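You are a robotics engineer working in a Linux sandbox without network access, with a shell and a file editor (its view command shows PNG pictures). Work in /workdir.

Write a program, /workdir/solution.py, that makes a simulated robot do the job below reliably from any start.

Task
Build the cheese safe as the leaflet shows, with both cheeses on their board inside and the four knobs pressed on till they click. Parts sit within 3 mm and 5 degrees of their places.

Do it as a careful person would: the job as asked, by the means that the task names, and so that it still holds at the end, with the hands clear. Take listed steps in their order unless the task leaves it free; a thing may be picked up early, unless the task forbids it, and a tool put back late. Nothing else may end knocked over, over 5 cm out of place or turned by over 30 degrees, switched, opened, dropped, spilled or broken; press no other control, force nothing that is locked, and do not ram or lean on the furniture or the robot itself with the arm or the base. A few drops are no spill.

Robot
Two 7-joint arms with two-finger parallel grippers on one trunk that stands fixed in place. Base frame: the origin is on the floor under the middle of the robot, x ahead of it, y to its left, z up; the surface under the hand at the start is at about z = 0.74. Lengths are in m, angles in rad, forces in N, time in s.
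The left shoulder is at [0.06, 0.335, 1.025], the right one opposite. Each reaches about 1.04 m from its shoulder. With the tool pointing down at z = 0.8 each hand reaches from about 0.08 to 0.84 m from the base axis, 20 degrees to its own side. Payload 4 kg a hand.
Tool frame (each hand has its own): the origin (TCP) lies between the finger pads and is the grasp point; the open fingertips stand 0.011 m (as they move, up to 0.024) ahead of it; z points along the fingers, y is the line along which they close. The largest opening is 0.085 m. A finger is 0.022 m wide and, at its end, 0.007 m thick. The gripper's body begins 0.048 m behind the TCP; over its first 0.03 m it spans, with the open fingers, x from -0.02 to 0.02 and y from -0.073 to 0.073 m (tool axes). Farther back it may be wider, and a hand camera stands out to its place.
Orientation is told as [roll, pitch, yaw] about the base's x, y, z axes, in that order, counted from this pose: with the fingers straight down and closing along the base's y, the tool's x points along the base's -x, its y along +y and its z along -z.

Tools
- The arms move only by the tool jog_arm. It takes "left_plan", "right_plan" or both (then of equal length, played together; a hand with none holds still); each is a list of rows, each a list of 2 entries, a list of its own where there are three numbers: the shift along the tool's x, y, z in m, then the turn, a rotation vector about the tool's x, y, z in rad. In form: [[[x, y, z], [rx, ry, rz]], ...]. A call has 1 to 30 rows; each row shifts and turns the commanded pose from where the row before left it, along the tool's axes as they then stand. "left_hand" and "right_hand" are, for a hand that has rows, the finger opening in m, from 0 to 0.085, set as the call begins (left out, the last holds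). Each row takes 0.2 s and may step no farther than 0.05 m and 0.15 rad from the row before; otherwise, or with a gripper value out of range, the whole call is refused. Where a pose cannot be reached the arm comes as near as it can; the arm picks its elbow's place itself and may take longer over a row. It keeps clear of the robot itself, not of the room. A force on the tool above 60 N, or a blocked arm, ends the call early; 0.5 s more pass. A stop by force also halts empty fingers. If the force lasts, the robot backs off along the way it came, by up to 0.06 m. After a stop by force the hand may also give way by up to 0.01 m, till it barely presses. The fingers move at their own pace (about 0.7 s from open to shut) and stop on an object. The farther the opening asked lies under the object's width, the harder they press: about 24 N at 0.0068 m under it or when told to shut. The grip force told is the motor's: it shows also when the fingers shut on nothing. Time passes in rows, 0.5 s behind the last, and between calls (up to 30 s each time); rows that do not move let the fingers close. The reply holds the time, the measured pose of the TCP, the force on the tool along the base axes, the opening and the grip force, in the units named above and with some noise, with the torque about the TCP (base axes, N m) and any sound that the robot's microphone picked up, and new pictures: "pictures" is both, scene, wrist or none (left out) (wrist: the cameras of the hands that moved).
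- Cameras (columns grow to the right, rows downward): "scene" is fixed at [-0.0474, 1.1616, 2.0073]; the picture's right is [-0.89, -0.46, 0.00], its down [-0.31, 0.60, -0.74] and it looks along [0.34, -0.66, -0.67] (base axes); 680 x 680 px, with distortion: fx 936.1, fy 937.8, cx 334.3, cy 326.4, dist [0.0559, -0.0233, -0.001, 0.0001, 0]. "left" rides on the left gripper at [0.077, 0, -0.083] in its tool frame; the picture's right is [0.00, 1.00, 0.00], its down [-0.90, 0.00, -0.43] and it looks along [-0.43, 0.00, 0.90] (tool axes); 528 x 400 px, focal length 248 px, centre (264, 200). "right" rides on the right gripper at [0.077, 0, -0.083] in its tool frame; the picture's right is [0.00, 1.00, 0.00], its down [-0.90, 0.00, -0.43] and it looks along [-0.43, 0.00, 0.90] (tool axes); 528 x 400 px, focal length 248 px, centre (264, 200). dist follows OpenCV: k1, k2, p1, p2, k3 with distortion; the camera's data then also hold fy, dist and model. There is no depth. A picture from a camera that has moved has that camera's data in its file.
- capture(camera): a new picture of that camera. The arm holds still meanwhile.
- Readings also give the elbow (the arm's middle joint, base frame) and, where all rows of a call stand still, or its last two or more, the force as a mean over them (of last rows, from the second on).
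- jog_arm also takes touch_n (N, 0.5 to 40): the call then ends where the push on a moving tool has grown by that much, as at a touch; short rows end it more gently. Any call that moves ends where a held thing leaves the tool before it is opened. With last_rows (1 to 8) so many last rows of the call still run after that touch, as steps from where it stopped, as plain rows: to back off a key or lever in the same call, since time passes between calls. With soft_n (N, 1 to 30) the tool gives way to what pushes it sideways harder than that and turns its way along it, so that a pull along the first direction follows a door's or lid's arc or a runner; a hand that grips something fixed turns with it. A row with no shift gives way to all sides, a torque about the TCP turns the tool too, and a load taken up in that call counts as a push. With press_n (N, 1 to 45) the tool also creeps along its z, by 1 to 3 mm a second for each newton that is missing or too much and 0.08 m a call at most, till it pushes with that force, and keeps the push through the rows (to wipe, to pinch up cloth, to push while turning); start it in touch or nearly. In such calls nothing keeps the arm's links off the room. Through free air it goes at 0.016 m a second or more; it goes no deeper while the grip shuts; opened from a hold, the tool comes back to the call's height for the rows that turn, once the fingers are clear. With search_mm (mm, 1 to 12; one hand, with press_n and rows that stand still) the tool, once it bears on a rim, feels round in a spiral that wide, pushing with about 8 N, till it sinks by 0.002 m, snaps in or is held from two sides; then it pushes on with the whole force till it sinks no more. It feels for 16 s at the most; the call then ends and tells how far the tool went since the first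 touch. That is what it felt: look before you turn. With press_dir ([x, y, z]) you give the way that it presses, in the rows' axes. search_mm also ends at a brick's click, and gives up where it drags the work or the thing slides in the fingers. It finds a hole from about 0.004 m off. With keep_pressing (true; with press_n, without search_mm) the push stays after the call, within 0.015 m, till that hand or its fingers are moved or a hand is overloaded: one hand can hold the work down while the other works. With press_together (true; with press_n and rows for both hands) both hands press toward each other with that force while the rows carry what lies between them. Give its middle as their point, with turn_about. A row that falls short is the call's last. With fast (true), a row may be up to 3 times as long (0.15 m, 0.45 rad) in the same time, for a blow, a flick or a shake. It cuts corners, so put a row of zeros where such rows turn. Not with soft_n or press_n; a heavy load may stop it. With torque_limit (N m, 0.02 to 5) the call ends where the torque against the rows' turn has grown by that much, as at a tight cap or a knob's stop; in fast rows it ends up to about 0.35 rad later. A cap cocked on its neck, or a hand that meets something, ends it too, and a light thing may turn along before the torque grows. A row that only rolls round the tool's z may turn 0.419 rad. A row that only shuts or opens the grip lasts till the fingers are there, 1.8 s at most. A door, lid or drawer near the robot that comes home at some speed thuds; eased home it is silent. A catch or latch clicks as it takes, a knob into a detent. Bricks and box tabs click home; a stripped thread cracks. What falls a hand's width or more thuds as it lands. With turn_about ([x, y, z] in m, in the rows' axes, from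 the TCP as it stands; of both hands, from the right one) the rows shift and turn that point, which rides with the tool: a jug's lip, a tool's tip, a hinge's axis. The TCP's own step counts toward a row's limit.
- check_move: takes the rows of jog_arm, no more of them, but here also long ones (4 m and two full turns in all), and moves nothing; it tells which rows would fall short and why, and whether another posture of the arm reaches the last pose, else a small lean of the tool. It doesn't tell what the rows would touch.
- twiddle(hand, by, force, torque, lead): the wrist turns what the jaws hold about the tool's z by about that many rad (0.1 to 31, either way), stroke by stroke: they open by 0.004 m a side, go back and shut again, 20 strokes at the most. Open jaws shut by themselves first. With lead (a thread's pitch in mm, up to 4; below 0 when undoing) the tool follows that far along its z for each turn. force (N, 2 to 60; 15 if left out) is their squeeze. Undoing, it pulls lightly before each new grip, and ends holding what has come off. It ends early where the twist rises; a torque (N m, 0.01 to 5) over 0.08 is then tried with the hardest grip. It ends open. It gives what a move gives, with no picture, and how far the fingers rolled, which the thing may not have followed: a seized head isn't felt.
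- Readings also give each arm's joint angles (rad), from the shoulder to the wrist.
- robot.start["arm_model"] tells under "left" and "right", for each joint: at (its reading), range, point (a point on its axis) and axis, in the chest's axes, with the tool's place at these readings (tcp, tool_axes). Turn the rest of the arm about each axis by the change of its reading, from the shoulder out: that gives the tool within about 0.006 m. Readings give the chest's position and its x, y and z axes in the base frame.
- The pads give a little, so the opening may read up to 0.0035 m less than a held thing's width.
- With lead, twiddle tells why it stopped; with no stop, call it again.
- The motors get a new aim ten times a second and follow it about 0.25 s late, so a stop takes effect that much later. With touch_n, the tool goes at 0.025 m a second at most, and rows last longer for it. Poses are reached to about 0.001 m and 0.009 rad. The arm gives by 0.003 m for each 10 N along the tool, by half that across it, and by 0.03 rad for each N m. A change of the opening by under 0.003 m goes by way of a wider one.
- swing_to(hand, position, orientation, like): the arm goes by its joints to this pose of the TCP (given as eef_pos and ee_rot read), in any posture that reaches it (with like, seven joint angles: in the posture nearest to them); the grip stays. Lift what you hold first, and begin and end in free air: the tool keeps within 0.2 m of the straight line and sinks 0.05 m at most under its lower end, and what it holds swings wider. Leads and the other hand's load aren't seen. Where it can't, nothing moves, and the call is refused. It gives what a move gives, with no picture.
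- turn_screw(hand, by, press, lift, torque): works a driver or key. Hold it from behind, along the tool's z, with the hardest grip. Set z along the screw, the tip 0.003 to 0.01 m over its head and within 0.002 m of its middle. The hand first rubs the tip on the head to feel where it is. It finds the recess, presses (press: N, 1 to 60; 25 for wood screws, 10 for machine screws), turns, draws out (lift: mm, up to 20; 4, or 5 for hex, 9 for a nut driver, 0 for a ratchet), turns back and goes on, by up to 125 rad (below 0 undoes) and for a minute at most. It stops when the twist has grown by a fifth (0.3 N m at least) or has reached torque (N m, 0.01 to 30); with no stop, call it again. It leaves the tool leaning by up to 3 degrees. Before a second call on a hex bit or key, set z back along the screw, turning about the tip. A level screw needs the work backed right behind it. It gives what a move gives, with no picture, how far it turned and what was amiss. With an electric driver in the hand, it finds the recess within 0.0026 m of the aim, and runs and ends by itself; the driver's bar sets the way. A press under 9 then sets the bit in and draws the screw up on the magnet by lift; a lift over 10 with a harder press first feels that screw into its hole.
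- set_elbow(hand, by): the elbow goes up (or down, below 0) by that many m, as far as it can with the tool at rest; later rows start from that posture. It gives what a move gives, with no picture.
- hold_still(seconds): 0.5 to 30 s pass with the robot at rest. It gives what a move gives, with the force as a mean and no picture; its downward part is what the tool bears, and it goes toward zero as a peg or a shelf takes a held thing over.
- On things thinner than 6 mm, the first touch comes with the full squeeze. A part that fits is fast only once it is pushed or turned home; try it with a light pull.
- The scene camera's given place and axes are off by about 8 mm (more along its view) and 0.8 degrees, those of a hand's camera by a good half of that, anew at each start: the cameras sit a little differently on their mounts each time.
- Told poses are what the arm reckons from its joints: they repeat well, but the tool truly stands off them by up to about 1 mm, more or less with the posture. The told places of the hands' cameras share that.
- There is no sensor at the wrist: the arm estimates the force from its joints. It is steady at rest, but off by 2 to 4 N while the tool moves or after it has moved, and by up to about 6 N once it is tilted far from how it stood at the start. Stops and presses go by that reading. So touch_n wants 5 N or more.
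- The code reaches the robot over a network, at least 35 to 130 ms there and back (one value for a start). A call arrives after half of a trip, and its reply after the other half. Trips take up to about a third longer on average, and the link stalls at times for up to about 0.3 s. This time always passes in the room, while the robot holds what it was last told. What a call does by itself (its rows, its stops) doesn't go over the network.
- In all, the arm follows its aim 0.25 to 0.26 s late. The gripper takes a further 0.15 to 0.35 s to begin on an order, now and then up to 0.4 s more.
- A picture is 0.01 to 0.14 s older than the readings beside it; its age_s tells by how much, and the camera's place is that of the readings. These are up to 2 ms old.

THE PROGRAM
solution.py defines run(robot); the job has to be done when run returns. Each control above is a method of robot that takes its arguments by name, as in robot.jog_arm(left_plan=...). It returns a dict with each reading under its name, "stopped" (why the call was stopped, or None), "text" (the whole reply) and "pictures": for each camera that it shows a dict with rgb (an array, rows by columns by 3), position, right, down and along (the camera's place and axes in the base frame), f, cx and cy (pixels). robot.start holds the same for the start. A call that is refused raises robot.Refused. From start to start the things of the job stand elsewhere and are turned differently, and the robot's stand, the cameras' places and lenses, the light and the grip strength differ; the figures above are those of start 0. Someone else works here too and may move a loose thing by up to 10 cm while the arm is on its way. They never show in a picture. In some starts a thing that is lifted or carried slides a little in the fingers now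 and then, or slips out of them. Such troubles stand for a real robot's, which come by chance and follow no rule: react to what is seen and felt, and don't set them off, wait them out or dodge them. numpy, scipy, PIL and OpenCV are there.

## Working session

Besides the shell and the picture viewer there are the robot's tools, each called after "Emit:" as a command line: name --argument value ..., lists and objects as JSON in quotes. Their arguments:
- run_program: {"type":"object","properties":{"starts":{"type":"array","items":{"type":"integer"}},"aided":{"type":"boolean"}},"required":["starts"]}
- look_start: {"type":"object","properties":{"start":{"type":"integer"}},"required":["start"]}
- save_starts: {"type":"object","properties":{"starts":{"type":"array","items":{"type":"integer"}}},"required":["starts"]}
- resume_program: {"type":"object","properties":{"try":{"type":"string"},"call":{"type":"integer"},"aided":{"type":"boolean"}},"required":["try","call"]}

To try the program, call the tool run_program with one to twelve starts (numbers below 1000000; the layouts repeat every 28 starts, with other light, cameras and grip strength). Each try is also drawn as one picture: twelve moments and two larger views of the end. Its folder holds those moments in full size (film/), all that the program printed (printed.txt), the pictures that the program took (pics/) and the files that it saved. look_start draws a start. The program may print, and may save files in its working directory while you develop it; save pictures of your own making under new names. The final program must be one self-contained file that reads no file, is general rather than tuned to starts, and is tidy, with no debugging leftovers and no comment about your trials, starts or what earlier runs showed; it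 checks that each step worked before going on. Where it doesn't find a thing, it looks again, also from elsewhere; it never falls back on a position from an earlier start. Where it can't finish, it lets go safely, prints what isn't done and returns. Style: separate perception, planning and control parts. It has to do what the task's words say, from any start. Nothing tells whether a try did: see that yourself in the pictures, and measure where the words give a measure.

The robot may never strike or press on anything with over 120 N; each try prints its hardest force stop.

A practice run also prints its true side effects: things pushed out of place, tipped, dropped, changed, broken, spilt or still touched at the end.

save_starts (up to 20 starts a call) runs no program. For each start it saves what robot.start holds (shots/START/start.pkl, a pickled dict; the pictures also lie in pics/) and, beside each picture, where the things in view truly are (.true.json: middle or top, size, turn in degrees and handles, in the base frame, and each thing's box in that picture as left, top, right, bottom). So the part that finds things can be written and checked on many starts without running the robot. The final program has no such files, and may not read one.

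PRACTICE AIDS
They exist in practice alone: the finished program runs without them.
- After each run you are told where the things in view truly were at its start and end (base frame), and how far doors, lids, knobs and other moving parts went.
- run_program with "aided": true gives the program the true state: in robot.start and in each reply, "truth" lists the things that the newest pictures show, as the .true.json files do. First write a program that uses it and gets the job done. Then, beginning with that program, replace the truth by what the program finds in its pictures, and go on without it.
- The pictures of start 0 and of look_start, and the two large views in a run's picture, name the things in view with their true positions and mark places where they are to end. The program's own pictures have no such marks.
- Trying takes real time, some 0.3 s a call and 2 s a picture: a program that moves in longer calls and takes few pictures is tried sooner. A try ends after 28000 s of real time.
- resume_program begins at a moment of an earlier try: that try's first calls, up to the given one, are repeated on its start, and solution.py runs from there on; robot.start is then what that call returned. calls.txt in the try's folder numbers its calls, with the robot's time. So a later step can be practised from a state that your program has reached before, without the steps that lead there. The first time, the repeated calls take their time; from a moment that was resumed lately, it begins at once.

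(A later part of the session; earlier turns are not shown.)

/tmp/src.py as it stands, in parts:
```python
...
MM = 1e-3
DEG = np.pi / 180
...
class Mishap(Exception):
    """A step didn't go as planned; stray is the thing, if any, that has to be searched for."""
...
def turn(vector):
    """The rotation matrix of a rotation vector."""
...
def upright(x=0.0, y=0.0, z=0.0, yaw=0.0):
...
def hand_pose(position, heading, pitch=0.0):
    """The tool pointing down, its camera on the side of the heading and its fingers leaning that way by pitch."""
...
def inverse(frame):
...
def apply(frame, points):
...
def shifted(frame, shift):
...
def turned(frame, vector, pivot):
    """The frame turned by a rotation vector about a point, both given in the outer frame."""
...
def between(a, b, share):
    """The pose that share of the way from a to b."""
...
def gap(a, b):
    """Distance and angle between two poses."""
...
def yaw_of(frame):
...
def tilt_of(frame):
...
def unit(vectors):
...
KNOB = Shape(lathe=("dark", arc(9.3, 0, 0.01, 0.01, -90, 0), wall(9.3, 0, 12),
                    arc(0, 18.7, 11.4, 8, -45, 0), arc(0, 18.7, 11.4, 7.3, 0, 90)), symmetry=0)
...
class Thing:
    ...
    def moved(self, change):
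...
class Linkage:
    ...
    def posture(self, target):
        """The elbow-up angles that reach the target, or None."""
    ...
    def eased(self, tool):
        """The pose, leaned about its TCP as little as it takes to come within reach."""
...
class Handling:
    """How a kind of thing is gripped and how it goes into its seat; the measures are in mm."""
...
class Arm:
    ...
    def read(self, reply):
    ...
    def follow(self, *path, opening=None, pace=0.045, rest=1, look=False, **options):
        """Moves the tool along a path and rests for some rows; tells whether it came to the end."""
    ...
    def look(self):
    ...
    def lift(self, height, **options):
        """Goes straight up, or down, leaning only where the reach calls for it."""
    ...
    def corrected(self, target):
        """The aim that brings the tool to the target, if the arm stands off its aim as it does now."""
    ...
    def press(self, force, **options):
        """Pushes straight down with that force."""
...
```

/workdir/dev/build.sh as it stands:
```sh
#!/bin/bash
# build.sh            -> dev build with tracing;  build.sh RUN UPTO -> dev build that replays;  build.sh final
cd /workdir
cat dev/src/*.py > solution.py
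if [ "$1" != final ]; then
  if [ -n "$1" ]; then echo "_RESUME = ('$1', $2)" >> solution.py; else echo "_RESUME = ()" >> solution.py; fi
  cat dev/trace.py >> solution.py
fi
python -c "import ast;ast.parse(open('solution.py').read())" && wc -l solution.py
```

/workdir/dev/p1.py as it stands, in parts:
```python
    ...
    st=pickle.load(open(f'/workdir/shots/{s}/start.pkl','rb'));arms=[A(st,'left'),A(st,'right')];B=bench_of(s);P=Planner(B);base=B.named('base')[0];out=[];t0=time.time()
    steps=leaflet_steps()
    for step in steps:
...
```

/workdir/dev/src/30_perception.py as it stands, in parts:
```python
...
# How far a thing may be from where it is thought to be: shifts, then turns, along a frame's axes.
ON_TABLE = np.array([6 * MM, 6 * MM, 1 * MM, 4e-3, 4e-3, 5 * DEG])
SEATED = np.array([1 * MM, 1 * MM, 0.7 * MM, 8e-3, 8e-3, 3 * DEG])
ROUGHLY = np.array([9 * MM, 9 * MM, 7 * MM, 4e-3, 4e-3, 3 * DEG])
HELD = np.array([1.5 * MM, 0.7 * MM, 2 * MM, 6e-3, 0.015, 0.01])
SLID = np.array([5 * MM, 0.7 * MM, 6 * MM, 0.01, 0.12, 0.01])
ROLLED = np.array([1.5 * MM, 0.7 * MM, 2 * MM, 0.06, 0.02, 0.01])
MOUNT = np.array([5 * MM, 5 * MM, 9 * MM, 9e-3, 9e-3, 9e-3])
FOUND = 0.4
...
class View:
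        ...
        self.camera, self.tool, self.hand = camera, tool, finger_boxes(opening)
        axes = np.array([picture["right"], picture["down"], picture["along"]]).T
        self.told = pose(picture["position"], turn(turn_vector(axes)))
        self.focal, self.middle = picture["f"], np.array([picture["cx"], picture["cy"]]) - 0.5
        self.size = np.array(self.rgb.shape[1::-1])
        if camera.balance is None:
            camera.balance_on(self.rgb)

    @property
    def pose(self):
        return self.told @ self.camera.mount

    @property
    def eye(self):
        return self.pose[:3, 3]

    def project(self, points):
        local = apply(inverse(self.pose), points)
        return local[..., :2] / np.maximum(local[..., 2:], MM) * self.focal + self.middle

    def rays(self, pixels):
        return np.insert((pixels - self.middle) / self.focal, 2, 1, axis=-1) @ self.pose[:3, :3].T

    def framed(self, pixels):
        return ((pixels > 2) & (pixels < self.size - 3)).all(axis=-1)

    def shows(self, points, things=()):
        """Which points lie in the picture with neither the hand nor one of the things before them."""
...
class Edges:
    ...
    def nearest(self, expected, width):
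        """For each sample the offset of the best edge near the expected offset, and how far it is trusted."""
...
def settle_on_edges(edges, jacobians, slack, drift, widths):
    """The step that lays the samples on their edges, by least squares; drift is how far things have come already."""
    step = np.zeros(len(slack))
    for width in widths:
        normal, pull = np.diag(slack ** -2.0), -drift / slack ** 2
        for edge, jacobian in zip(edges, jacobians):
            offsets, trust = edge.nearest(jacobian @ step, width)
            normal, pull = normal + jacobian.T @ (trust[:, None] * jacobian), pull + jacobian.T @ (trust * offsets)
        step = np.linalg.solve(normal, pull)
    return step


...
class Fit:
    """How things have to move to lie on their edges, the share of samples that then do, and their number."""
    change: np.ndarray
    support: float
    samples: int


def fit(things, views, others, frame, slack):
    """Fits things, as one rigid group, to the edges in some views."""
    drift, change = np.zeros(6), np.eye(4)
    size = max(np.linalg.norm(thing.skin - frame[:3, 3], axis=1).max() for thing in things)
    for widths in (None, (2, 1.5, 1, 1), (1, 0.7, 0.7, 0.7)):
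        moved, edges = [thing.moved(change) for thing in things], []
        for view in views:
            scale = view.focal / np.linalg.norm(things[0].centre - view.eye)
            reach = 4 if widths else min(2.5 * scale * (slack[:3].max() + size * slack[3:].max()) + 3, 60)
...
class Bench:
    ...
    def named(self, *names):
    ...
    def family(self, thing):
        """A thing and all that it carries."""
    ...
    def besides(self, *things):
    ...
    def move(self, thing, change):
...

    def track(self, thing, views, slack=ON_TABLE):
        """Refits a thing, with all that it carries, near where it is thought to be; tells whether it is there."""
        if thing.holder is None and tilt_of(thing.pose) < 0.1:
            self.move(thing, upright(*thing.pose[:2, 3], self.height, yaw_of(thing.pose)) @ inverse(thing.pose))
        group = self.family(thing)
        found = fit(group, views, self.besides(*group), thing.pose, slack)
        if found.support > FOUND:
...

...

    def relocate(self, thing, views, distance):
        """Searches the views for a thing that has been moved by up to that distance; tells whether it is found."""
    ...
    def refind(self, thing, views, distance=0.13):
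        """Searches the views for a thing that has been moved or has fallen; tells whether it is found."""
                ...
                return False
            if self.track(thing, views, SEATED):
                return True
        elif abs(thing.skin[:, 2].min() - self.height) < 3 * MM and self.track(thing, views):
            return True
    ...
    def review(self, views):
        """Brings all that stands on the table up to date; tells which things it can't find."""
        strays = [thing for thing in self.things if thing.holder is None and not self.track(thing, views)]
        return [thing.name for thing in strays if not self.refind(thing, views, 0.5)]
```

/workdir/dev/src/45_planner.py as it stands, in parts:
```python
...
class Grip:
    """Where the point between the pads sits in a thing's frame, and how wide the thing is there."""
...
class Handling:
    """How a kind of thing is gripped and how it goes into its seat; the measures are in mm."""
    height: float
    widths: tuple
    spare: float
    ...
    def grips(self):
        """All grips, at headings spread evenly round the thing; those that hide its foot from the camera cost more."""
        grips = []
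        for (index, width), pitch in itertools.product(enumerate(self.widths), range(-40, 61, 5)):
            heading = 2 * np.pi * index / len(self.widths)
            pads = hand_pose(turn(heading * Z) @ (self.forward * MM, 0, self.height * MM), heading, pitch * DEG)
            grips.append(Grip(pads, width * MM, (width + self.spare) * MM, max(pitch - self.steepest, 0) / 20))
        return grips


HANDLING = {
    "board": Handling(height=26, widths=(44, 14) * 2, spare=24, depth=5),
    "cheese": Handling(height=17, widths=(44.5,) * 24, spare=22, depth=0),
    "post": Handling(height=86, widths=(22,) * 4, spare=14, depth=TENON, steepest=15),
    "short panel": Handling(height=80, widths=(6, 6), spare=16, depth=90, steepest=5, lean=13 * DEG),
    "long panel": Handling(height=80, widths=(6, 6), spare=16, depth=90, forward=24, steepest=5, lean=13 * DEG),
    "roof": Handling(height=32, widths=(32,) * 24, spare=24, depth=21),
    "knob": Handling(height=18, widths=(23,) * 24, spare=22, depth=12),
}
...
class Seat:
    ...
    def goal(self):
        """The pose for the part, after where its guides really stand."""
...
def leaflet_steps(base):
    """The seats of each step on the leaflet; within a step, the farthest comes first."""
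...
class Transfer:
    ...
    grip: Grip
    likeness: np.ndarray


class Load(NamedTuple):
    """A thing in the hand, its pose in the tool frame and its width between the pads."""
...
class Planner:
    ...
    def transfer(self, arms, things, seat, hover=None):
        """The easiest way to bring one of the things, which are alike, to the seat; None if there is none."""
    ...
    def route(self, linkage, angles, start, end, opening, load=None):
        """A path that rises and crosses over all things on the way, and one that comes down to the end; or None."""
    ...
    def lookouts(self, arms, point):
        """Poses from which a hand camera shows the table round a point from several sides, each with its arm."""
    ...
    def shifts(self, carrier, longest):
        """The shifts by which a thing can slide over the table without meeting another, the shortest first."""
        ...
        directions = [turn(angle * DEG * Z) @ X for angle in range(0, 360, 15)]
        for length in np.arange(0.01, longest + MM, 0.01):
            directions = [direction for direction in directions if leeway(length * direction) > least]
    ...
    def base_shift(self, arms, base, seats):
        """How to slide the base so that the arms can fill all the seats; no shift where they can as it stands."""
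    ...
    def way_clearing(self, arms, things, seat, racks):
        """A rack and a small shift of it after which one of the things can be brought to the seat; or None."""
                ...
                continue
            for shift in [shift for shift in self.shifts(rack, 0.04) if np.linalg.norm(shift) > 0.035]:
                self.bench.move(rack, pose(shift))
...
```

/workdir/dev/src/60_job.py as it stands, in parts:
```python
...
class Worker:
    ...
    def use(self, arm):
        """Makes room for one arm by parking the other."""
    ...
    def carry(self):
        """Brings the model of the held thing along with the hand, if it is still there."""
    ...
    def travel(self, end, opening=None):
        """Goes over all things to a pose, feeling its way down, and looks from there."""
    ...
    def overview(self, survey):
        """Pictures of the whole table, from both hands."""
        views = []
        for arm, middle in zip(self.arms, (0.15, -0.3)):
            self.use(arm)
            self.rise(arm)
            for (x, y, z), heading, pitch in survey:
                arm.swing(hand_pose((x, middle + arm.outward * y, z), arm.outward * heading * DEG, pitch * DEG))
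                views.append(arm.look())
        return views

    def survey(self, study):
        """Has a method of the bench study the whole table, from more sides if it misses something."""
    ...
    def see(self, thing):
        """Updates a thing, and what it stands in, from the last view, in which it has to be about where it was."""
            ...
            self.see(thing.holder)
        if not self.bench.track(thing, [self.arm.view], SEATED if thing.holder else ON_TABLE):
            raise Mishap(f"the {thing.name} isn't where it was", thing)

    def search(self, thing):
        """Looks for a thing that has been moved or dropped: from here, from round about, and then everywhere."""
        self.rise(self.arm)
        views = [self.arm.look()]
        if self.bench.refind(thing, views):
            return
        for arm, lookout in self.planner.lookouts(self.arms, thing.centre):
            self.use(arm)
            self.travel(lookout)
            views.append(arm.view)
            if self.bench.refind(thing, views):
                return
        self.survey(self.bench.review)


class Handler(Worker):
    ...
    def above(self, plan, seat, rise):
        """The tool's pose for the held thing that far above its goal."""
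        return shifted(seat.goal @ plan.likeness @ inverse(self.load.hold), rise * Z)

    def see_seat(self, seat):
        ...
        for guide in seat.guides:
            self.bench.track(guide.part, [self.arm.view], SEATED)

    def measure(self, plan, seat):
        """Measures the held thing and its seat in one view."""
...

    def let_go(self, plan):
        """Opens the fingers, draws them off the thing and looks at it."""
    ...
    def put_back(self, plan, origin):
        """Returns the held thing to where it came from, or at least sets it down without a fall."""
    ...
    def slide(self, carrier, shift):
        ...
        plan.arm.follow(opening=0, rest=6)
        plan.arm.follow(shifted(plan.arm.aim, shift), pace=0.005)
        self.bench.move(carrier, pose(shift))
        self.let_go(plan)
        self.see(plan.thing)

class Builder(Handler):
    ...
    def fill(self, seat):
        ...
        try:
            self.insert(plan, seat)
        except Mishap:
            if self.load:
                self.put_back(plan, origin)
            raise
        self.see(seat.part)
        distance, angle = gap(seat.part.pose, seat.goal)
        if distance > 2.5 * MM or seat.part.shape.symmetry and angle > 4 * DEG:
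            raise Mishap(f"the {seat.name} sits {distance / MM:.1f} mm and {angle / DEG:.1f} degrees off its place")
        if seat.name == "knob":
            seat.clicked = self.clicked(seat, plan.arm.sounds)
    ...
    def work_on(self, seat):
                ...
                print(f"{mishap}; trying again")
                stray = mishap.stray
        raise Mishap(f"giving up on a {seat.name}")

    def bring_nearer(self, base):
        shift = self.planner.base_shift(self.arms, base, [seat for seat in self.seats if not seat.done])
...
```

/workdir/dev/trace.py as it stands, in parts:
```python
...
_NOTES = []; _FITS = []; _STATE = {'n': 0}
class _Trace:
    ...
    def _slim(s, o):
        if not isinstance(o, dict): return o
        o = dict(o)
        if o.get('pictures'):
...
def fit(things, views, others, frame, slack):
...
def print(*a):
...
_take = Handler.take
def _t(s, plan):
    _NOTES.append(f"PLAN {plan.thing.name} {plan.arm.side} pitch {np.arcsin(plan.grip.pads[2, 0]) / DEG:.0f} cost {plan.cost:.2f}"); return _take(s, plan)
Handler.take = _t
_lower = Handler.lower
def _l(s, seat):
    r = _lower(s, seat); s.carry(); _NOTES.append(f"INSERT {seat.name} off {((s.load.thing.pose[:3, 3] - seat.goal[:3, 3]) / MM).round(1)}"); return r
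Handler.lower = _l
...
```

```bash
cd /workdir/dev/src; python - <<'E'
def sub(f,a,b,n=1):
    s=open(f).read(); assert s.count(a)>=1,(f,a); open(f,'w').write(s.replace(a,b) if n==0 else s.replace(a,b,n))
P='30_perception.py'
sub(P,'''ON_TABLE = np.array([6 * MM, 6 * MM, 1 * MM, 4e-3, 4e-3, 5 * DEG])
SEATED = np.array([1 * MM, 1 * MM, 0.7 * MM, 8e-3, 8e-3, 3 * DEG])
''','''ON_TABLE = np.array([6 * MM, 6 * MM, 0.5 * MM, 3e-3, 3e-3, 5 * DEG])
UNMOVED = np.array([1.5 * MM, 1.5 * MM, 0.5 * MM, 3e-3, 3e-3, 0.5 * DEG])
SEATED = np.array([0.7 * MM, 0.7 * MM, 0.5 * MM, 6e-3, 6e-3, 2 * DEG])
ASKEW = np.array([3 * MM, 3 * MM, 3 * MM, 0.04, 0.04, 4 * DEG])
''')
sub(P,'''HELD = np.array([1.5 * MM, 0.7 * MM, 2 * MM, 6e-3, 0.015, 0.01])
SLID = np.array([5 * MM, 0.7 * MM, 6 * MM, 0.01, 0.12, 0.01])
ROLLED = np.array([1.5 * MM, 0.7 * MM, 2 * MM, 0.06, 0.02, 0.01])
''','''HELD = np.array([1 * MM, 0.7 * MM, 0.7 * MM, 5e-3, 8e-3, 5e-3])
ROLLED = np.array([1 * MM, 0.7 * MM, 1 * MM, 0.06, 0.02, 5e-3])
SLID = np.array([4 * MM, 0.7 * MM, 5 * MM, 8e-3, 0.1, 5e-3])
''')
sub(P,'''    step = np.zeros(len(slack))
    for width in widths:''','''    step, weight = np.zeros(len(slack)), min(1, 25 * len(slack) / sum(len(edge.points) for edge in edges))
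    for width in widths:''')
sub(P,'''            offsets, trust = edge.nearest(jacobian @ step, width)
''','''            offsets, trust = edge.nearest(jacobian @ step, width)
            trust = trust * weight
''')
sub(P,'''    samples: int

''','''    samples: int

    @property
    def good(self):
        return self.samples >= 25 and self.support > FOUND

    @property
    def bad(self):
        return self.samples >= 25 and self.support <= FOUND

''')
s=open(P).read()
i=s.index('    def track(self'); j=s.index('    def relocate(')
s=s[:i]+'''    def track(self, thing, views):
        """Refits a thing, with all that it carries, near where it is thought to be."""
        if thing.holder is None and tilt_of(thing.pose) < 0.1:
            self.move(thing, upright(*thing.pose[:2, 3], self.height, yaw_of(thing.pose)) @ inverse(thing.pose))
        group = self.family(thing)
        near, far = (fit(group, views, self.besides(*group), thing.pose, slack)
                     for slack in ((SEATED, ASKEW) if thing.holder else (UNMOVED, ON_TABLE)))
        return self.accept(thing, near, far)

    def track_held(self, thing, view, pads):
        """Refits a thing that may have turned between the pads, or slid down."""
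        firm = fit([thing], [view], [], pads, ROLLED if thing.shape is KNOB else HELD)
        sunk = pose(-7 * MM * Z)
        slid = fit([thing.moved(sunk)], [view], [], pads, SLID)
        return self.accept(thing, firm, Fit(slid.change @ sunk, slid.support, slid.samples))

    def accept(self, thing, likely, unlikely):
        """Moves a thing by the likely fit, unless the other one is clearly better; gives the chosen fit."""
        found = unlikely if unlikely.good and unlikely.support > likely.support + 0.1 else likely
        if found.good:
            self.move(thing, found.change)
        return found

    def track_guide(self, guide, drawn, view):
        """Refits a part that guides another, starting from its drawn place, if enough of it is in view."""
        change = drawn @ inverse(guide.pose) @ upright()
        found = fit([guide.moved(change)], [view], self.besides(guide), drawn, SEATED)
        if found.good and found.samples >= 40:
            guide.pose = found.change @ drawn

'''.replace(' @ upright()','')+s[j:]
s=s.replace('if self.track(thing, views, SEATED):','if self.track(thing, views).good:').replace('< 3 * MM and self.track(thing, views):','< 3 * MM and self.track(thing, views).good:').replace('if thing.holder is None and not self.track(thing, views)]','if thing.holder is None and self.track(thing, views).bad]')
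open(P,'w').write(s)

Q='45_planner.py'
sub(Q,'''    height: float
    widths''','''    heights: tuple
    widths''')
sub(Q,'''        """All grips, at headings spread evenly round the thing; those that hide its foot from the camera cost more."""
        grips = []
        for (index, width), pitch in itertools.product(enumerate(self.widths), range(-40, 61, 5)):
            heading = 2 * np.pi * index / len(self.widths)
            pads = hand_pose(turn(heading * Z) @ (self.forward * MM, 0, self.height * MM), heading, pitch * DEG)
            grips.append(Grip(pads, width * MM, (width + self.spare) * MM, max(pitch - self.steepest, 0) / 20))
        return grips
''','''        """Grips at headings spread evenly round the thing; the shallow ones and those that hide its foot cost more."""
        grips = []
        for (index, width), pitch, height in itertools.product(enumerate(self.widths), range(-40, 61, 5), self.heights):
            heading = 2 * np.pi * index / len(self.widths)
            pads = hand_pose(turn(heading * Z) @ (self.forward * MM, 0, height * MM), heading, pitch * DEG)
            cost = max(pitch - self.steepest, 0) / 20 + 0.2 * self.heights.index(height)
            grips.append(Grip(pads, width * MM, (width + self.spare) * MM, cost))
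        return grips
''')
for a,b in (('height=26','heights=(22, 26)'),('height=17','heights=(13.5, 17)'),('height=86','heights=(78, 88)'),('height=80','heights=(68, 80)'),('height=32','heights=(25, 32)'),('height=18','heights=(14, 18)')): sub(Q,a,b,0)
sub(Q,'''self.shifts(rack, 0.04) if np.linalg.norm(shift) > 0.035]''','''self.shifts(rack, 0.044) if np.linalg.norm(shift) > 0.04]''')
sub(Q,'''np.arange(0.01, longest + MM, 0.01):''','''np.linspace(0, longest, round(longest / 0.01) + 1)[1:]:''')

J='60_job.py'
sub(J,'''        if not self.bench.track(thing, [self.arm.view], SEATED if thing.holder else ON_TABLE):
            raise Mishap(f"the {thing.name} isn't where it was", thing)
''','''        found = self.bench.track(thing, [self.arm.view])
        if found.bad:
            raise Mishap(f"the {thing.name} isn't where it was", thing)
        return found
''')
sub(J,'''        views = [self.arm.look()]
        if self.bench.refind(thing, views):
            return
        for arm, lookout in self.planner.lookouts(self.arms, thing.centre):
            self.use(arm)
            self.travel(lookout)
            views.append(arm.view)
            if self.bench.refind(thing, views):
                return
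        self.survey(self.bench.review)
''','''        views = []
        for arm, lookout in self.planner.lookouts(self.arms, thing.centre):
            self.use(arm)
            self.travel(lookout, 0.085)
            views.append(arm.view)
        if not self.bench.refind(thing, views):
            raise Mishap(f"the {thing.name} is lost", "lost")
''')
sub(J,'''        """The tool's pose for the held thing that far above its goal."""
        return shifted(seat.goal @ plan.likeness @ inverse(self.load.hold), rise * Z)
''','''        """The tool's pose for the held thing that far above its goal, skewed as planned about the end that is in view."""
        tool = shifted(seat.goal @ plan.likeness @ inverse(self.load.hold), rise * Z)
        return turned(tool, plan.skew * Z, apply(tool, 0.05 * X))
''')
sub(Q,'''    likeness: np.ndarray
''','''    likeness: np.ndarray
    skew: float = 0.0
''')
sub(J,'''            self.bench.track(guide.part, [self.arm.view], SEATED)
''','''            self.bench.track_guide(guide.part, guide.drawn, self.arm.view)
''')
s=open(J).read()
i=s.index('    def measure(self'); j=s.index('    def let_go(')
s=s[:i]+'''    def see_load(self, plan):
        arm, thing = plan.arm, plan.thing
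        self.carry()
        if self.bench.track_held(thing, arm.view, arm.tool @ inverse(plan.grip.tool) @ plan.grip.pads).bad:
            raise Mishap(f"the {thing.name} isn't to be made out in the hand")
        self.load = self.load._replace(hold=inverse(arm.tool) @ thing.pose)

    def aim_at(self, plan, seat):
        """Measures the held thing and its seat in one view; gives the tool's pose just above the seat's mouth."""
        self.see_load(plan)
        if seat.name != "roof":
            self.see_seat(seat)
        return self.above(plan, seat, (HANDLING[seat.name].depth + 3) * MM)

    def line_up(self, plan, seat):
        """Carries the held thing to just above the mouth of its seat."""
        arm = plan.arm
        self.travel(self.above(plan, seat, seat.hover))
        target = self.aim_at(plan, seat)
        arm.follow(shifted(target, max(arm.aim[2, 3] - target[2, 3], 0) * Z), target, pace=0.01, look=True)
        target = self.aim_at(plan, seat)
        skin = plan.thing.shape.skin
        foot = apply(self.load.hold, skin[skin[:, 2] < 5 * MM])
        for _ in range(3):
            astray = np.linalg.norm((apply(arm.tool, foot) - apply(target, foot))[:, :2], axis=1).max()
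            if astray < 0.8 * MM and gap(arm.tool, target)[1] < 0.012:
                break
            arm.follow(between(arm.aim, arm.corrected(target), 0.7))

    def still_up(self, seat):
        """How far the held thing is above its goal."""
        self.carry()
        return self.load.thing.pose[2, 3] - seat.goal[2, 3]

    def push(self, seat, force):
        """Lowers the held thing till it bears; tells how far it then is above its goal."""
        self.arm.follow(shifted(self.arm.aim, -(self.still_up(seat) + 6 * MM) * Z), touch_n=force, rest=2)
        return self.still_up(seat)

    def enter_grooves(self, plan):
        """Lowers a panel a little way, and checks that no corner has caught on a post and turned it in the fingers."""
        hold = self.load.hold
        free = self.arm.follow(shifted(self.arm.aim, -12 * MM * Z), touch_n=7, look=True)
        self.see_load(plan)
        if not free or gap(hold, self.load.hold)[1] > 0.03:
            raise Mishap(f"the {plan.thing.name} caught on a post")

    def lower(self, plan, seat):
        """Lowers the held thing into its seat; tells whether it was felt to go all the way."""
        arm, mouth = self.arm, max(HANDLING[seat.name].depth / 2, 3) * MM
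        if seat.name == "cheese":
            arm.follow(shifted(arm.aim, -self.still_up(seat) * Z), touch_n=6)
            return self.still_up(seat) < 3 * MM
        if seat.guides and "panel" in seat.name:
            self.enter_grooves(plan)
        heard = len(arm.sounds)
        if self.push(seat, 7) > mouth and seat.name != "knob":
            arm.press(12, search_mm=4)
        if "snap" not in arm.sounds[heard:] and (seat.name == "knob" or self.still_up(seat) > 3 * MM):
            self.push(seat, 10)
        if self.still_up(seat) > mouth:
            raise Mishap(f"the {seat.name} doesn't go in")
        return self.still_up(seat) < 3 * MM or "snap" in arm.sounds[heard:]

    def insert(self, plan, seat):
        """Brings the held thing into a seat and lets go of it; tells whether it was felt to go all the way."""
        for plan.skew in (0, 0.008, -0.008):
            try:
                self.line_up(plan, seat)
                home = self.lower(plan, seat)
                break
            except Mishap as mishap:
                if not self.load:
                    raise
                print(f"{mishap}; trying again")
                self.arm.lift(max(seat.hover - self.still_up(seat), 5 * MM), pace=0.01)
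                self.carry()
                if mishap.stray:
                    self.arm.lift(0.06, look=True)
                    self.carry()
                    self.bench.refind(mishap.stray, [self.arm.view])
        else:
            raise Mishap(f"the {seat.name} can't be put in")
        plan.thing.pose, plan.thing.holder, seat.part = seat.goal, seat.carrier, plan.thing
        self.let_go(plan)
        return home

'''+s[j:]
s=s.replace('''        plan.arm.follow(shifted(plan.arm.aim, shift), pace=0.005)
        self.bench.move(carrier, pose(shift))
        self.let_go(plan)
''','''        goal, rest = carrier.pose[:3, 3] + shift, shift
        for _ in range(3):
            plan.arm.follow(shifted(plan.arm.aim, rest), pace=0.005, look=True)
            self.bench.move(carrier, pose(rest))
            self.see(carrier)
            rest = (goal - carrier.pose[:3, 3]) @ unit(shift) * unit(shift)
            if rest @ unit(shift) < 2 * MM:
                break
        plan.arm.follow(shifted(plan.arm.aim, -3 * MM * unit(shift)))
        self.let_go(plan)
''')
s=s.replace('''            self.insert(plan, seat)
        except Mishap:
            if self.load:
                self.put_back(plan, origin)
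            raise
        self.see(seat.part)
        distance, angle = gap(seat.part.pose, seat.goal)
        if distance > 2.5 * MM or seat.part.shape.symmetry and angle > 4 * DEG:
            raise Mishap(f"the {seat.name} sits {distance / MM:.1f} mm and {angle / DEG:.1f} degrees off its place")
''','''            home = self.insert(plan, seat)
        except Mishap:
            if self.load:
                self.put_back(plan, origin)
            raise
        found = self.see(seat.part)
        if not (home and found.good and found.support > (0.5 if seat.name == "cheese" else 0.65) and seat.filled):
            print(f"looking closer at the {seat.name}")
            self.search(seat.part)
            if not seat.filled:
                raise Mishap(f"the {seat.name} sits off its place", "lost")
''')
s=s.replace('''                stray = mishap.stray
''','''                stray = mishap.stray
                if stray == "lost":
                    raise
''')
open(J,'w').write(s)
sub(Q,'''    @property
    def hover(self):''','''    @property
    def filled(self):
        """Whether its part is where it belongs."""
        if self.part is None:
            return False
        error = inverse(self.goal) @ self.part.pose
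        turn_error = abs(yaw_of(error)) if self.part.shape.symmetry else 0
        centre = self.part.shape.centre
        return np.linalg.norm(apply(error, centre) - centre) < 2.5 * MM and max(tilt_of(error), turn_error) < 4 * DEG

    @property
    def hover(self):''')
E
cd ..; python - <<'E'
s=open('trace.py').read()
s=s.replace('''def _l(s, seat):
    r = _lower(s, seat);''','''def _l(s, plan, seat):
    r = _lower(s, plan, seat);''')
s=s.replace('''            return o
        return call''','''            if o.get('truth') and o[side + '_finger_force'] > 1 and _STATE.get('held'):
                T = pose(o[side + '_eef_pos'], Rotation.from_euler('xyz', o[side + '_ee_rot']).as_matrix() @ np.diag([-1., 1, -1]))
                th = _STATE['held']; c = apply(T @ inverse(th.grip.tool), th.thing.shape.centre)
                tr = o['truth']; tr = tr['things'] if isinstance(tr, dict) else tr
                m = [t for t in tr if th.thing.name.split()[-1] in t['name'].split()[-1:]]
                if m:
                    t = min(m, key=lambda t: np.linalg.norm(t['centre'] - c))
                    _NOTES.append(f"     TRUE {(T[:3, :3].T @ (t['centre'] - c) * 1e3).round()} tilt {t['tilt']}")
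            return o
        return call''')
s=s.replace('''def _t(s, plan):
''','''def _t(s, plan):
    _STATE['held'] = plan
''')
s=s.replace("cost {plan.cost:.2f}","cost {plan.cost:.2f}h{plan.grip.pads[2, 3] * 1e3:.0f}")
open('trace.py','w').write(s)
s=open('p1.py').read()
i=s.index('    steps=leaflet_steps()')
s=s[:i]+'''    seats=sum(leaflet_steps(base),[])
    for seat in seats:
            if seat is seats[1]:
                sh=P.base_shift(arms,base,seats[1:]);B.move(base,pose(sh));out.append(str((sh[:2]*1e3).round()) if sh.any() else '')
            free=[t for t in B.named(seat.name) if t not in B.family(base)]
            if not free: continue
            T=P.transfer(arms,free,seat)
            if T is None:
                w=P.way_clearing(arms,free,seat,B.named('panel rack','post rack'))
                if w: B.move(w[0],pose(w[1]));out.append(f'[{w[0].name} {(w[1]*1e3).round()}]');T=P.transfer(arms,free,seat)
            if T is None:
                out.append(seat.name[:2]+':NONE');th=free[0]
            else:
                th=T.thing;L=T.arm.linkage;a=L.eased(shifted(th.pose@T.grip.tool,P.DRAW*Z));b=shifted(seat.goal@T.likeness@T.grip.tool,seat.hover*Z)
                r=P.route(L,L.posture(a),a,b,T.grip.width,Load(th,inverse(T.grip.tool),0))
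                out.append(f'{seat.name[0]}{T.arm.side[0]}{pitch(T.grip):.0f}'+('s' if T.grip.pads[2,3]>HANDLING[seat.name].heights[0]*MM+1e-4 else '')+(f'({T.cost:.1f})' if T.cost>.8 else '')+('' if r else '!R'))
            th.pose=seat.goal;th.holder=base;seat.part=th
    print(s,' '.join(out),f'{time.time()-t0:.0f}s',flush=True)
'''
open('p1.py','w').write(s)
E
ls /tmp/bench_* | head -2; export OMP_NUM_THREADS=1; (python p1.py 0 1 2 3 8 15 17 > /tmp/o1 2>&1 &  python p1.py 18 19 24 26 5 11 12 > /tmp/o2 2>&1; wait); cat /tmp/o1 /tmp/o2
```

```text
/tmp/bench_010_start35.pkl
/tmp/bench_010_start47.pkl
0 br0  cr0 cr15 pr0 pr0 pl0 pl0 sr0 sr0 lr0 lr0 rl0 kl10 kl0 kl15 9s
1 br0 [-58. -16.] cr0 cr5 pr0 pr0 pr-5 pl0 sr0 sr0 lr0 lr0 rr10 kr0 kr0 kr0 kl15 24s
2 br0  cr0 cr0 pr0 pr0 pr0 pr0 sr0 sr0 lr0 lr0 rr10 kr0 kl10 kl20 9s
3 br0  cr0 cr5 pr0 pr0 pr0 pr0 sr0 sr0 lr0 lr0 rr5 kr0 kr5 kl15 14s
8 br0  cr0 cr5 pr5 pr0 pr0 pr0 sr0 sr0 lr-10 lr0 rr10 kr15 kl35s(1.1) kl10 8s
15 br5  cr0 cr0 pr0 pr0 pr5 pl0 sr0 sr0 lr0 lr0(1.0) rl0 kl5 kl15 kl0 kl20 15s
17 br0 [-77. -21.] cr5 cr15 pr0 pr0 pr0 pr0 sr0 sr0 lr0 lr0 rr5 kr10 kr15 kl15 kl0 17s
18 br0  cr0 cr15 pr0 pl10 pr-5 pl0 sr0 sr-10 lr-25 lr0 rl10 kl25 kl10 kl10 12s
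19 br0  cr0 [panel rack [-43.  11.   0.]] cr25 pr0 pr0 pr0 pr0 sr0 sr0 lr0 lr0 rl5 kr5 kl0 kl10 kl0 40s
24 br5 [-126.  -34.] cr0 cr5 pr0 pr0 pr0 pr0 sr0 sr0 lr0 lr0 rl15 kl30s(0.9) kl15 kl15 kl35(1.0) 17s
26 br0  cr0 cr35(1.1) pr0 pr0 pr0 pr0 sr0 sr0 lr0 lr0 rl15 kr10 kl15 kl10 kl25 9s
5 br0  cr0 cr0 pr0 pr0 pl0 pr0 sr0 sr0 lr0 lr0 rl0 kr0 kl0 kl0 kl0 29s
11 bl0  cr0 cr0 pr0 pl0 pr0 pr0 sr0 sr0 lr0 lr0 rl0 kl0 kl0 kl0 kr-5 50s
12 br0  cr0 cr5 pr0 pr0 pr0 pl0 sr0 sr0 lr0 lr0 rr5 kl10 kr10 kl0 12s
```

```bash
cd /workdir
dev/build.sh; sed -n '/^class Handler/,$p' dev/src/60_job.py
```

```text
1746 solution.py
class Handler(Worker):
    """Takes things up and puts them into seats."""

    def reach(self, plan):
        """Brings the open fingers round a thing."""
        arm, thing, grip = plan.arm, plan.thing, plan.grip

        def grasp(rise=0.0):
            return arm.linkage.eased(shifted(thing.pose @ grip.tool, rise * Z))

        above = thing.skin[:, 2].max() - (thing.pose @ grip.pads)[2, 3] + 35 * MM
        self.use(arm)
        self.travel(grasp(above), grip.opening)
        for rise, leeway in ((above, 12 * MM), (0, 4 * MM)):
            planned = grasp()
            self.see(thing)
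            if gap(planned, grasp())[0] > leeway:
                raise Mishap(f"the {thing.name} has been moved")
            if rise:
                arm.follow(grasp(above - 20 * MM), rest=0)
                if not arm.follow(grasp(), touch_n=10, look=True):
                    raise Mishap(f"the hand met something at the {thing.name}")
        if gap(arm.tool, grasp())[0] > 1.5 * MM:
            arm.follow(arm.corrected(grasp()))

    def take(self, plan):
        """Grips a thing and draws it out of its place."""
        arm, thing, grip = plan.arm, plan.thing, plan.grip
        self.reach(plan)
        if thing.name == "cheese":
            arm.grip_gently(grip.width)
        else:
            arm.follow(opening=0, rest=6)
        if not arm.holds(grip.width):
            arm.follow(opening=grip.opening, rest=4)
            raise Mishap(f"the fingers missed the {thing.name}", thing)
        drawn = arm.linkage.eased(thing.pose @ grip.tool) @ inverse(grip.tool)
        arm.follow(arm.linkage.eased(shifted(arm.aim, Planner.DRAW * drawn[:3, 2] * np.sign(drawn[2, 2]))), pace=0.008, rest=2)
        if not arm.holds(grip.width):
            arm.lift(0.03, rest=0)
            raise Mishap(f"the {thing.name} slipped out", thing)
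        thing.holder, self.load = None, Load(thing, inverse(grip.tool), grip.width)

    def above(self, plan, seat, rise):
        """The tool's pose for the held thing that far above its goal, skewed as planned about the end that is in view."""
        tool = shifted(seat.goal @ plan.likeness @ inverse(self.load.hold), rise * Z)
        return turned(tool, plan.skew * Z, apply(tool, 0.05 * X))

    def see_seat(self, seat):
        if seat.carrier:
            self.see(seat.carrier)
        for guide in seat.guides:
            self.bench.track_guide(guide.part, guide.drawn, self.arm.view)

    def see_load(self, plan):
        arm, thing = plan.arm, plan.thing
        self.carry()
        if self.bench.track_held(thing, arm.view, arm.tool @ inverse(plan.grip.tool) @ plan.grip.pads).bad:
            raise Mishap(f"the {thing.name} isn't to be made out in the hand")
        self.load = self.load._replace(hold=inverse(arm.tool) @ thing.pose)

    def aim_at(self, plan, seat):
        """Measures the held thing and its seat in one view; gives the tool's pose just above the seat's mouth."""
        self.see_load(plan)
        if seat.name != "roof":
            self.see_seat(seat)
        return self.above(plan, seat, (HANDLING[seat.name].depth + 3) * MM)

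    def line_up(self, plan, seat):
        """Carries the held thing to just above the mouth of its seat."""
        arm = plan.arm
        self.travel(self.above(plan, seat, seat.hover))
        target = self.aim_at(plan, seat)
        arm.follow(shifted(target, max(arm.aim[2, 3] - target[2, 3], 0) * Z), target, pace=0.01, look=True)
        target = self.aim_at(plan, seat)
        skin = plan.thing.shape.skin
        foot = apply(self.load.hold, skin[skin[:, 2] < 5 * MM])
        for _ in range(3):
            astray = np.linalg.norm((apply(arm.tool, foot) - apply(target, foot))[:, :2], axis=1).max()
            if astray < 0.8 * MM and gap(arm.tool, target)[1] < 0.012:
                break
            arm.follow(between(arm.aim, arm.corrected(target), 0.7))

    def still_up(self, seat):
        """How far the held thing is above its goal."""
        self.carry()
        return self.load.thing.pose[2, 3] - seat.goal[2, 3]

    def push(self, seat, force):
        """Lowers the held thing till it bears; tells how far it then is above its goal."""
        self.arm.follow(shifted(self.arm.aim, -(self.still_up(seat) + 6 * MM) * Z), touch_n=force, rest=2)
        return self.still_up(seat)

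    def enter_grooves(self, plan):
        """Lowers a panel a little way, and checks that no corner has caught on a post and turned it in the fingers."""
        hold = self.load.hold
        free = self.arm.follow(shifted(self.arm.aim, -12 * MM * Z), touch_n=7, look=True)
        self.see_load(plan)
        if not free or gap(hold, self.load.hold)[1] > 0.03:
            raise Mishap(f"the {plan.thing.name} caught on a post")

    def lower(self, plan, seat):
        """Lowers the held thing into its seat; tells whether it was felt to go all the way."""
        arm, mouth = self.arm, max(HANDLING[seat.name].depth / 2, 3) * MM
        if seat.name == "cheese":
            arm.follow(shifted(arm.aim, -self.still_up(seat) * Z), touch_n=6)
            return self.still_up(seat) < 3 * MM
        if seat.guides and "panel" in seat.name:
            self.enter_grooves(plan)
        heard = len(arm.sounds)
        if self.push(seat, 7) > mouth and seat.name != "knob":
            arm.press(12, search_mm=4)
        if "snap" not in arm.sounds[heard:] and (seat.name == "knob" or self.still_up(seat) > 3 * MM):
            self.push(seat, 10)
        if self.still_up(seat) > mouth:
            raise Mishap(f"the {seat.name} doesn't go in")
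        return self.still_up(seat) < 3 * MM or "snap" in arm.sounds[heard:]

    def insert(self, plan, seat):
        """Brings the held thing into a seat and lets go of it; tells whether it was felt to go all the way."""
        for plan.skew in (0, 0.008, -0.008):
            try:
                self.line_up(plan, seat)
                home = self.lower(plan, seat)
                break
            except Mishap as mishap:
                if not self.load:
                    raise
                print(f"{mishap}; trying again")
                self.arm.lift(max(seat.hover - self.still_up(seat), 5 * MM), pace=0.01)
                self.carry()
                if mishap.stray:
                    self.arm.lift(0.06, look=True)
                    self.carry()
                    self.bench.refind(mishap.stray, [self.arm.view])
        else:
            raise Mishap(f"the {seat.name} can't be put in")
        plan.thing.pose, plan.thing.holder, seat.part = seat.goal, seat.carrier, plan.thing
        self.let_go(plan)
        return home

    def let_go(self, plan):
        """Opens the fingers, draws them off the thing and looks at it."""
        arm, thing = plan.arm, plan.thing
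        arm.follow(opening=plan.grip.opening, rest=5)
        self.load = None
        arm.lift(thing.skin[:, 2].max() - arm.tool[2, 3] + 58 * MM, look=True)

    def put_back(self, plan, origin):
        """Returns the held thing to where it came from, or at least sets it down without a fall."""
        try:
            self.insert(Transfer(0, plan.arm, plan.thing, plan.grip, np.eye(4)), origin)
        except Mishap:
            if not self.load:
                raise
            self.arm.lift(self.bench.height - plan.thing.skin[:, 2].min(), touch_n=6)
            self.carry()
            self.let_go(plan)
            raise Mishap(f"the {plan.thing.name} had to be set down", plan.thing) from None

    def slide(self, carrier, shift):
        """Slides the base or a rack over the table by a part that sits in it."""
        back = inverse(carrier.pose)
        plans = [self.planner.transfer(self.arms, [part], Seat(part.name, carrier, back @ shifted(part.pose, shift)), 0)
                 for part in self.bench.family(carrier)[1:] if part.name not in ("cheese", "knob")]
        plan = min(filter(None, plans), key=lambda plan: plan.cost, default=None)
        if plan is None:
            raise Mishap(f"the {carrier.name} can't be shifted")
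        self.reach(plan)
        plan.arm.follow(opening=0, rest=6)
        goal, rest = carrier.pose[:3, 3] + shift, shift
        for _ in range(3):
            plan.arm.follow(shifted(plan.arm.aim, rest), pace=0.005, look=True)
            self.bench.move(carrier, pose(rest))
            self.see(carrier)
            rest = (goal - carrier.pose[:3, 3]) @ unit(shift) * unit(shift)
            if rest @ unit(shift) < 2 * MM:
                break
        plan.arm.follow(shifted(plan.arm.aim, -3 * MM * unit(shift)))
        self.let_go(plan)
        self.see(plan.thing)


class Builder(Handler):
    """Takes the leaflet's steps one by one, looking before and after each."""

    TRIES = 6

    def __init__(self, robot):
        super().__init__(robot)
        self.seats = []
        self.shifted_racks = []

    def make_way(self, seat, parts):
        """Slides the base nearer where the arms can't reach all seats, or a rack aside where it bars the way to a part."""
        shift = self.planner.base_shift(self.arms, seat.carrier, [other for other in self.seats if not other.done])
        if shift.any() and self.seats[0].done:
            return self.slide(seat.carrier, shift)
        racks = [rack for rack in self.bench.named("post rack", "panel rack") if rack not in self.shifted_racks]
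        clearing = self.planner.way_clearing(self.arms, parts, seat, racks)
        if clearing is None:
            raise Mishap(f"no {seat.name} can be brought to its place")
        self.shifted_racks.append(clearing[0])
        self.slide(*clearing)

    def choose(self, seat):
        """Plans how to fill a seat: with the part that is in it already, or with any loose one."""
        used = [other.part for other in self.seats]
        parts = [seat.part] if seat.part else [thing for thing in self.bench.named(seat.name) if thing not in used]
        while not (plan := self.planner.transfer(self.arms, parts, seat)):
            self.make_way(seat, parts)
        return plan

    def clicked(self, seat, sounds):
        """Whether a knob is fast, by what was heard meanwhile; a pop that isn't its own puts the other knobs in doubt."""
        fast = seat.clicked
        for sound in sounds:
            if sound == "pop" and not fast:
                for other in self.seats:
                    other.done &= other.name != "knob"
            fast = {"snap": True, "pop": False}.get(sound, fast)
        return fast

    def fill(self, seat):
        """Puts a part into a seat and checks how it sits."""
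        plan = self.choose(seat)
        if seat.name == "roof" and not seat.part:
            self.use(plan.arm)
            self.travel(shifted(seat.goal @ plan.likeness @ plan.grip.tool, 24 * MM * Z), plan.grip.opening)
            self.see_seat(seat)
        origin = Seat.of(plan.thing)
        plan.arm.sounds.clear()
        self.take(plan)
        seat.part = None
        try:
            home = self.insert(plan, seat)
        except Mishap:
            if self.load:
                self.put_back(plan, origin)
            raise
        found = self.see(seat.part)
        if not (home and found.good and found.support > (0.5 if seat.name == "cheese" else 0.65) and seat.filled):
            print(f"looking closer at the {seat.name}")
            self.search(seat.part)
            if not seat.filled:
                raise Mishap(f"the {seat.name} sits off its place", "lost")
        if seat.name == "knob":
            seat.clicked = self.clicked(seat, plan.arm.sounds)
            if not seat.clicked:
                raise Mishap("the knob didn't click")
        seat.done = True

    def work_on(self, seat):
        """Tries to fill a seat, and after each mishap first finds out how things stand."""
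        stray = None
        for attempt in range(self.TRIES):
            try:
                if stray:
                    self.search(stray)
                elif attempt in (2, 4):
                    self.survey(self.bench.review)
                if seat is self.seats[1]:
                    self.bring_nearer(seat.carrier)
                return self.fill(seat)
            except Mishap as mishap:
                print(f"{mishap}; trying again")
                stray = mishap.stray
                if stray == "lost":
                    raise
        raise Mishap(f"giving up on a {seat.name}")

    def bring_nearer(self, base):
        shift = self.planner.base_shift(self.arms, base, [seat for seat in self.seats if not seat.done])
        if shift.any():
            self.slide(base, shift)

    def build(self):
        self.survey(self.bench.discover)
        self.seats = sum(leaflet_steps(self.bench.named("base")[0]), [])
        for _ in range(2 * len(self.seats)):
            seat = next((seat for seat in self.seats if not seat.done), None)
            if seat:
                self.work_on(seat)


def run(robot):
    builder = Builder(robot)
    try:
        builder.build()
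    except Mishap as mishap:
        print(mishap)
    for arm in builder.arms:
        builder.park(arm)
    left = [seat.name for seat in builder.seats if not seat.done] if builder.seats else list(HANDLING)
    print("not in place: " + ", ".join(left) if left else "the cheese safe is built")
```

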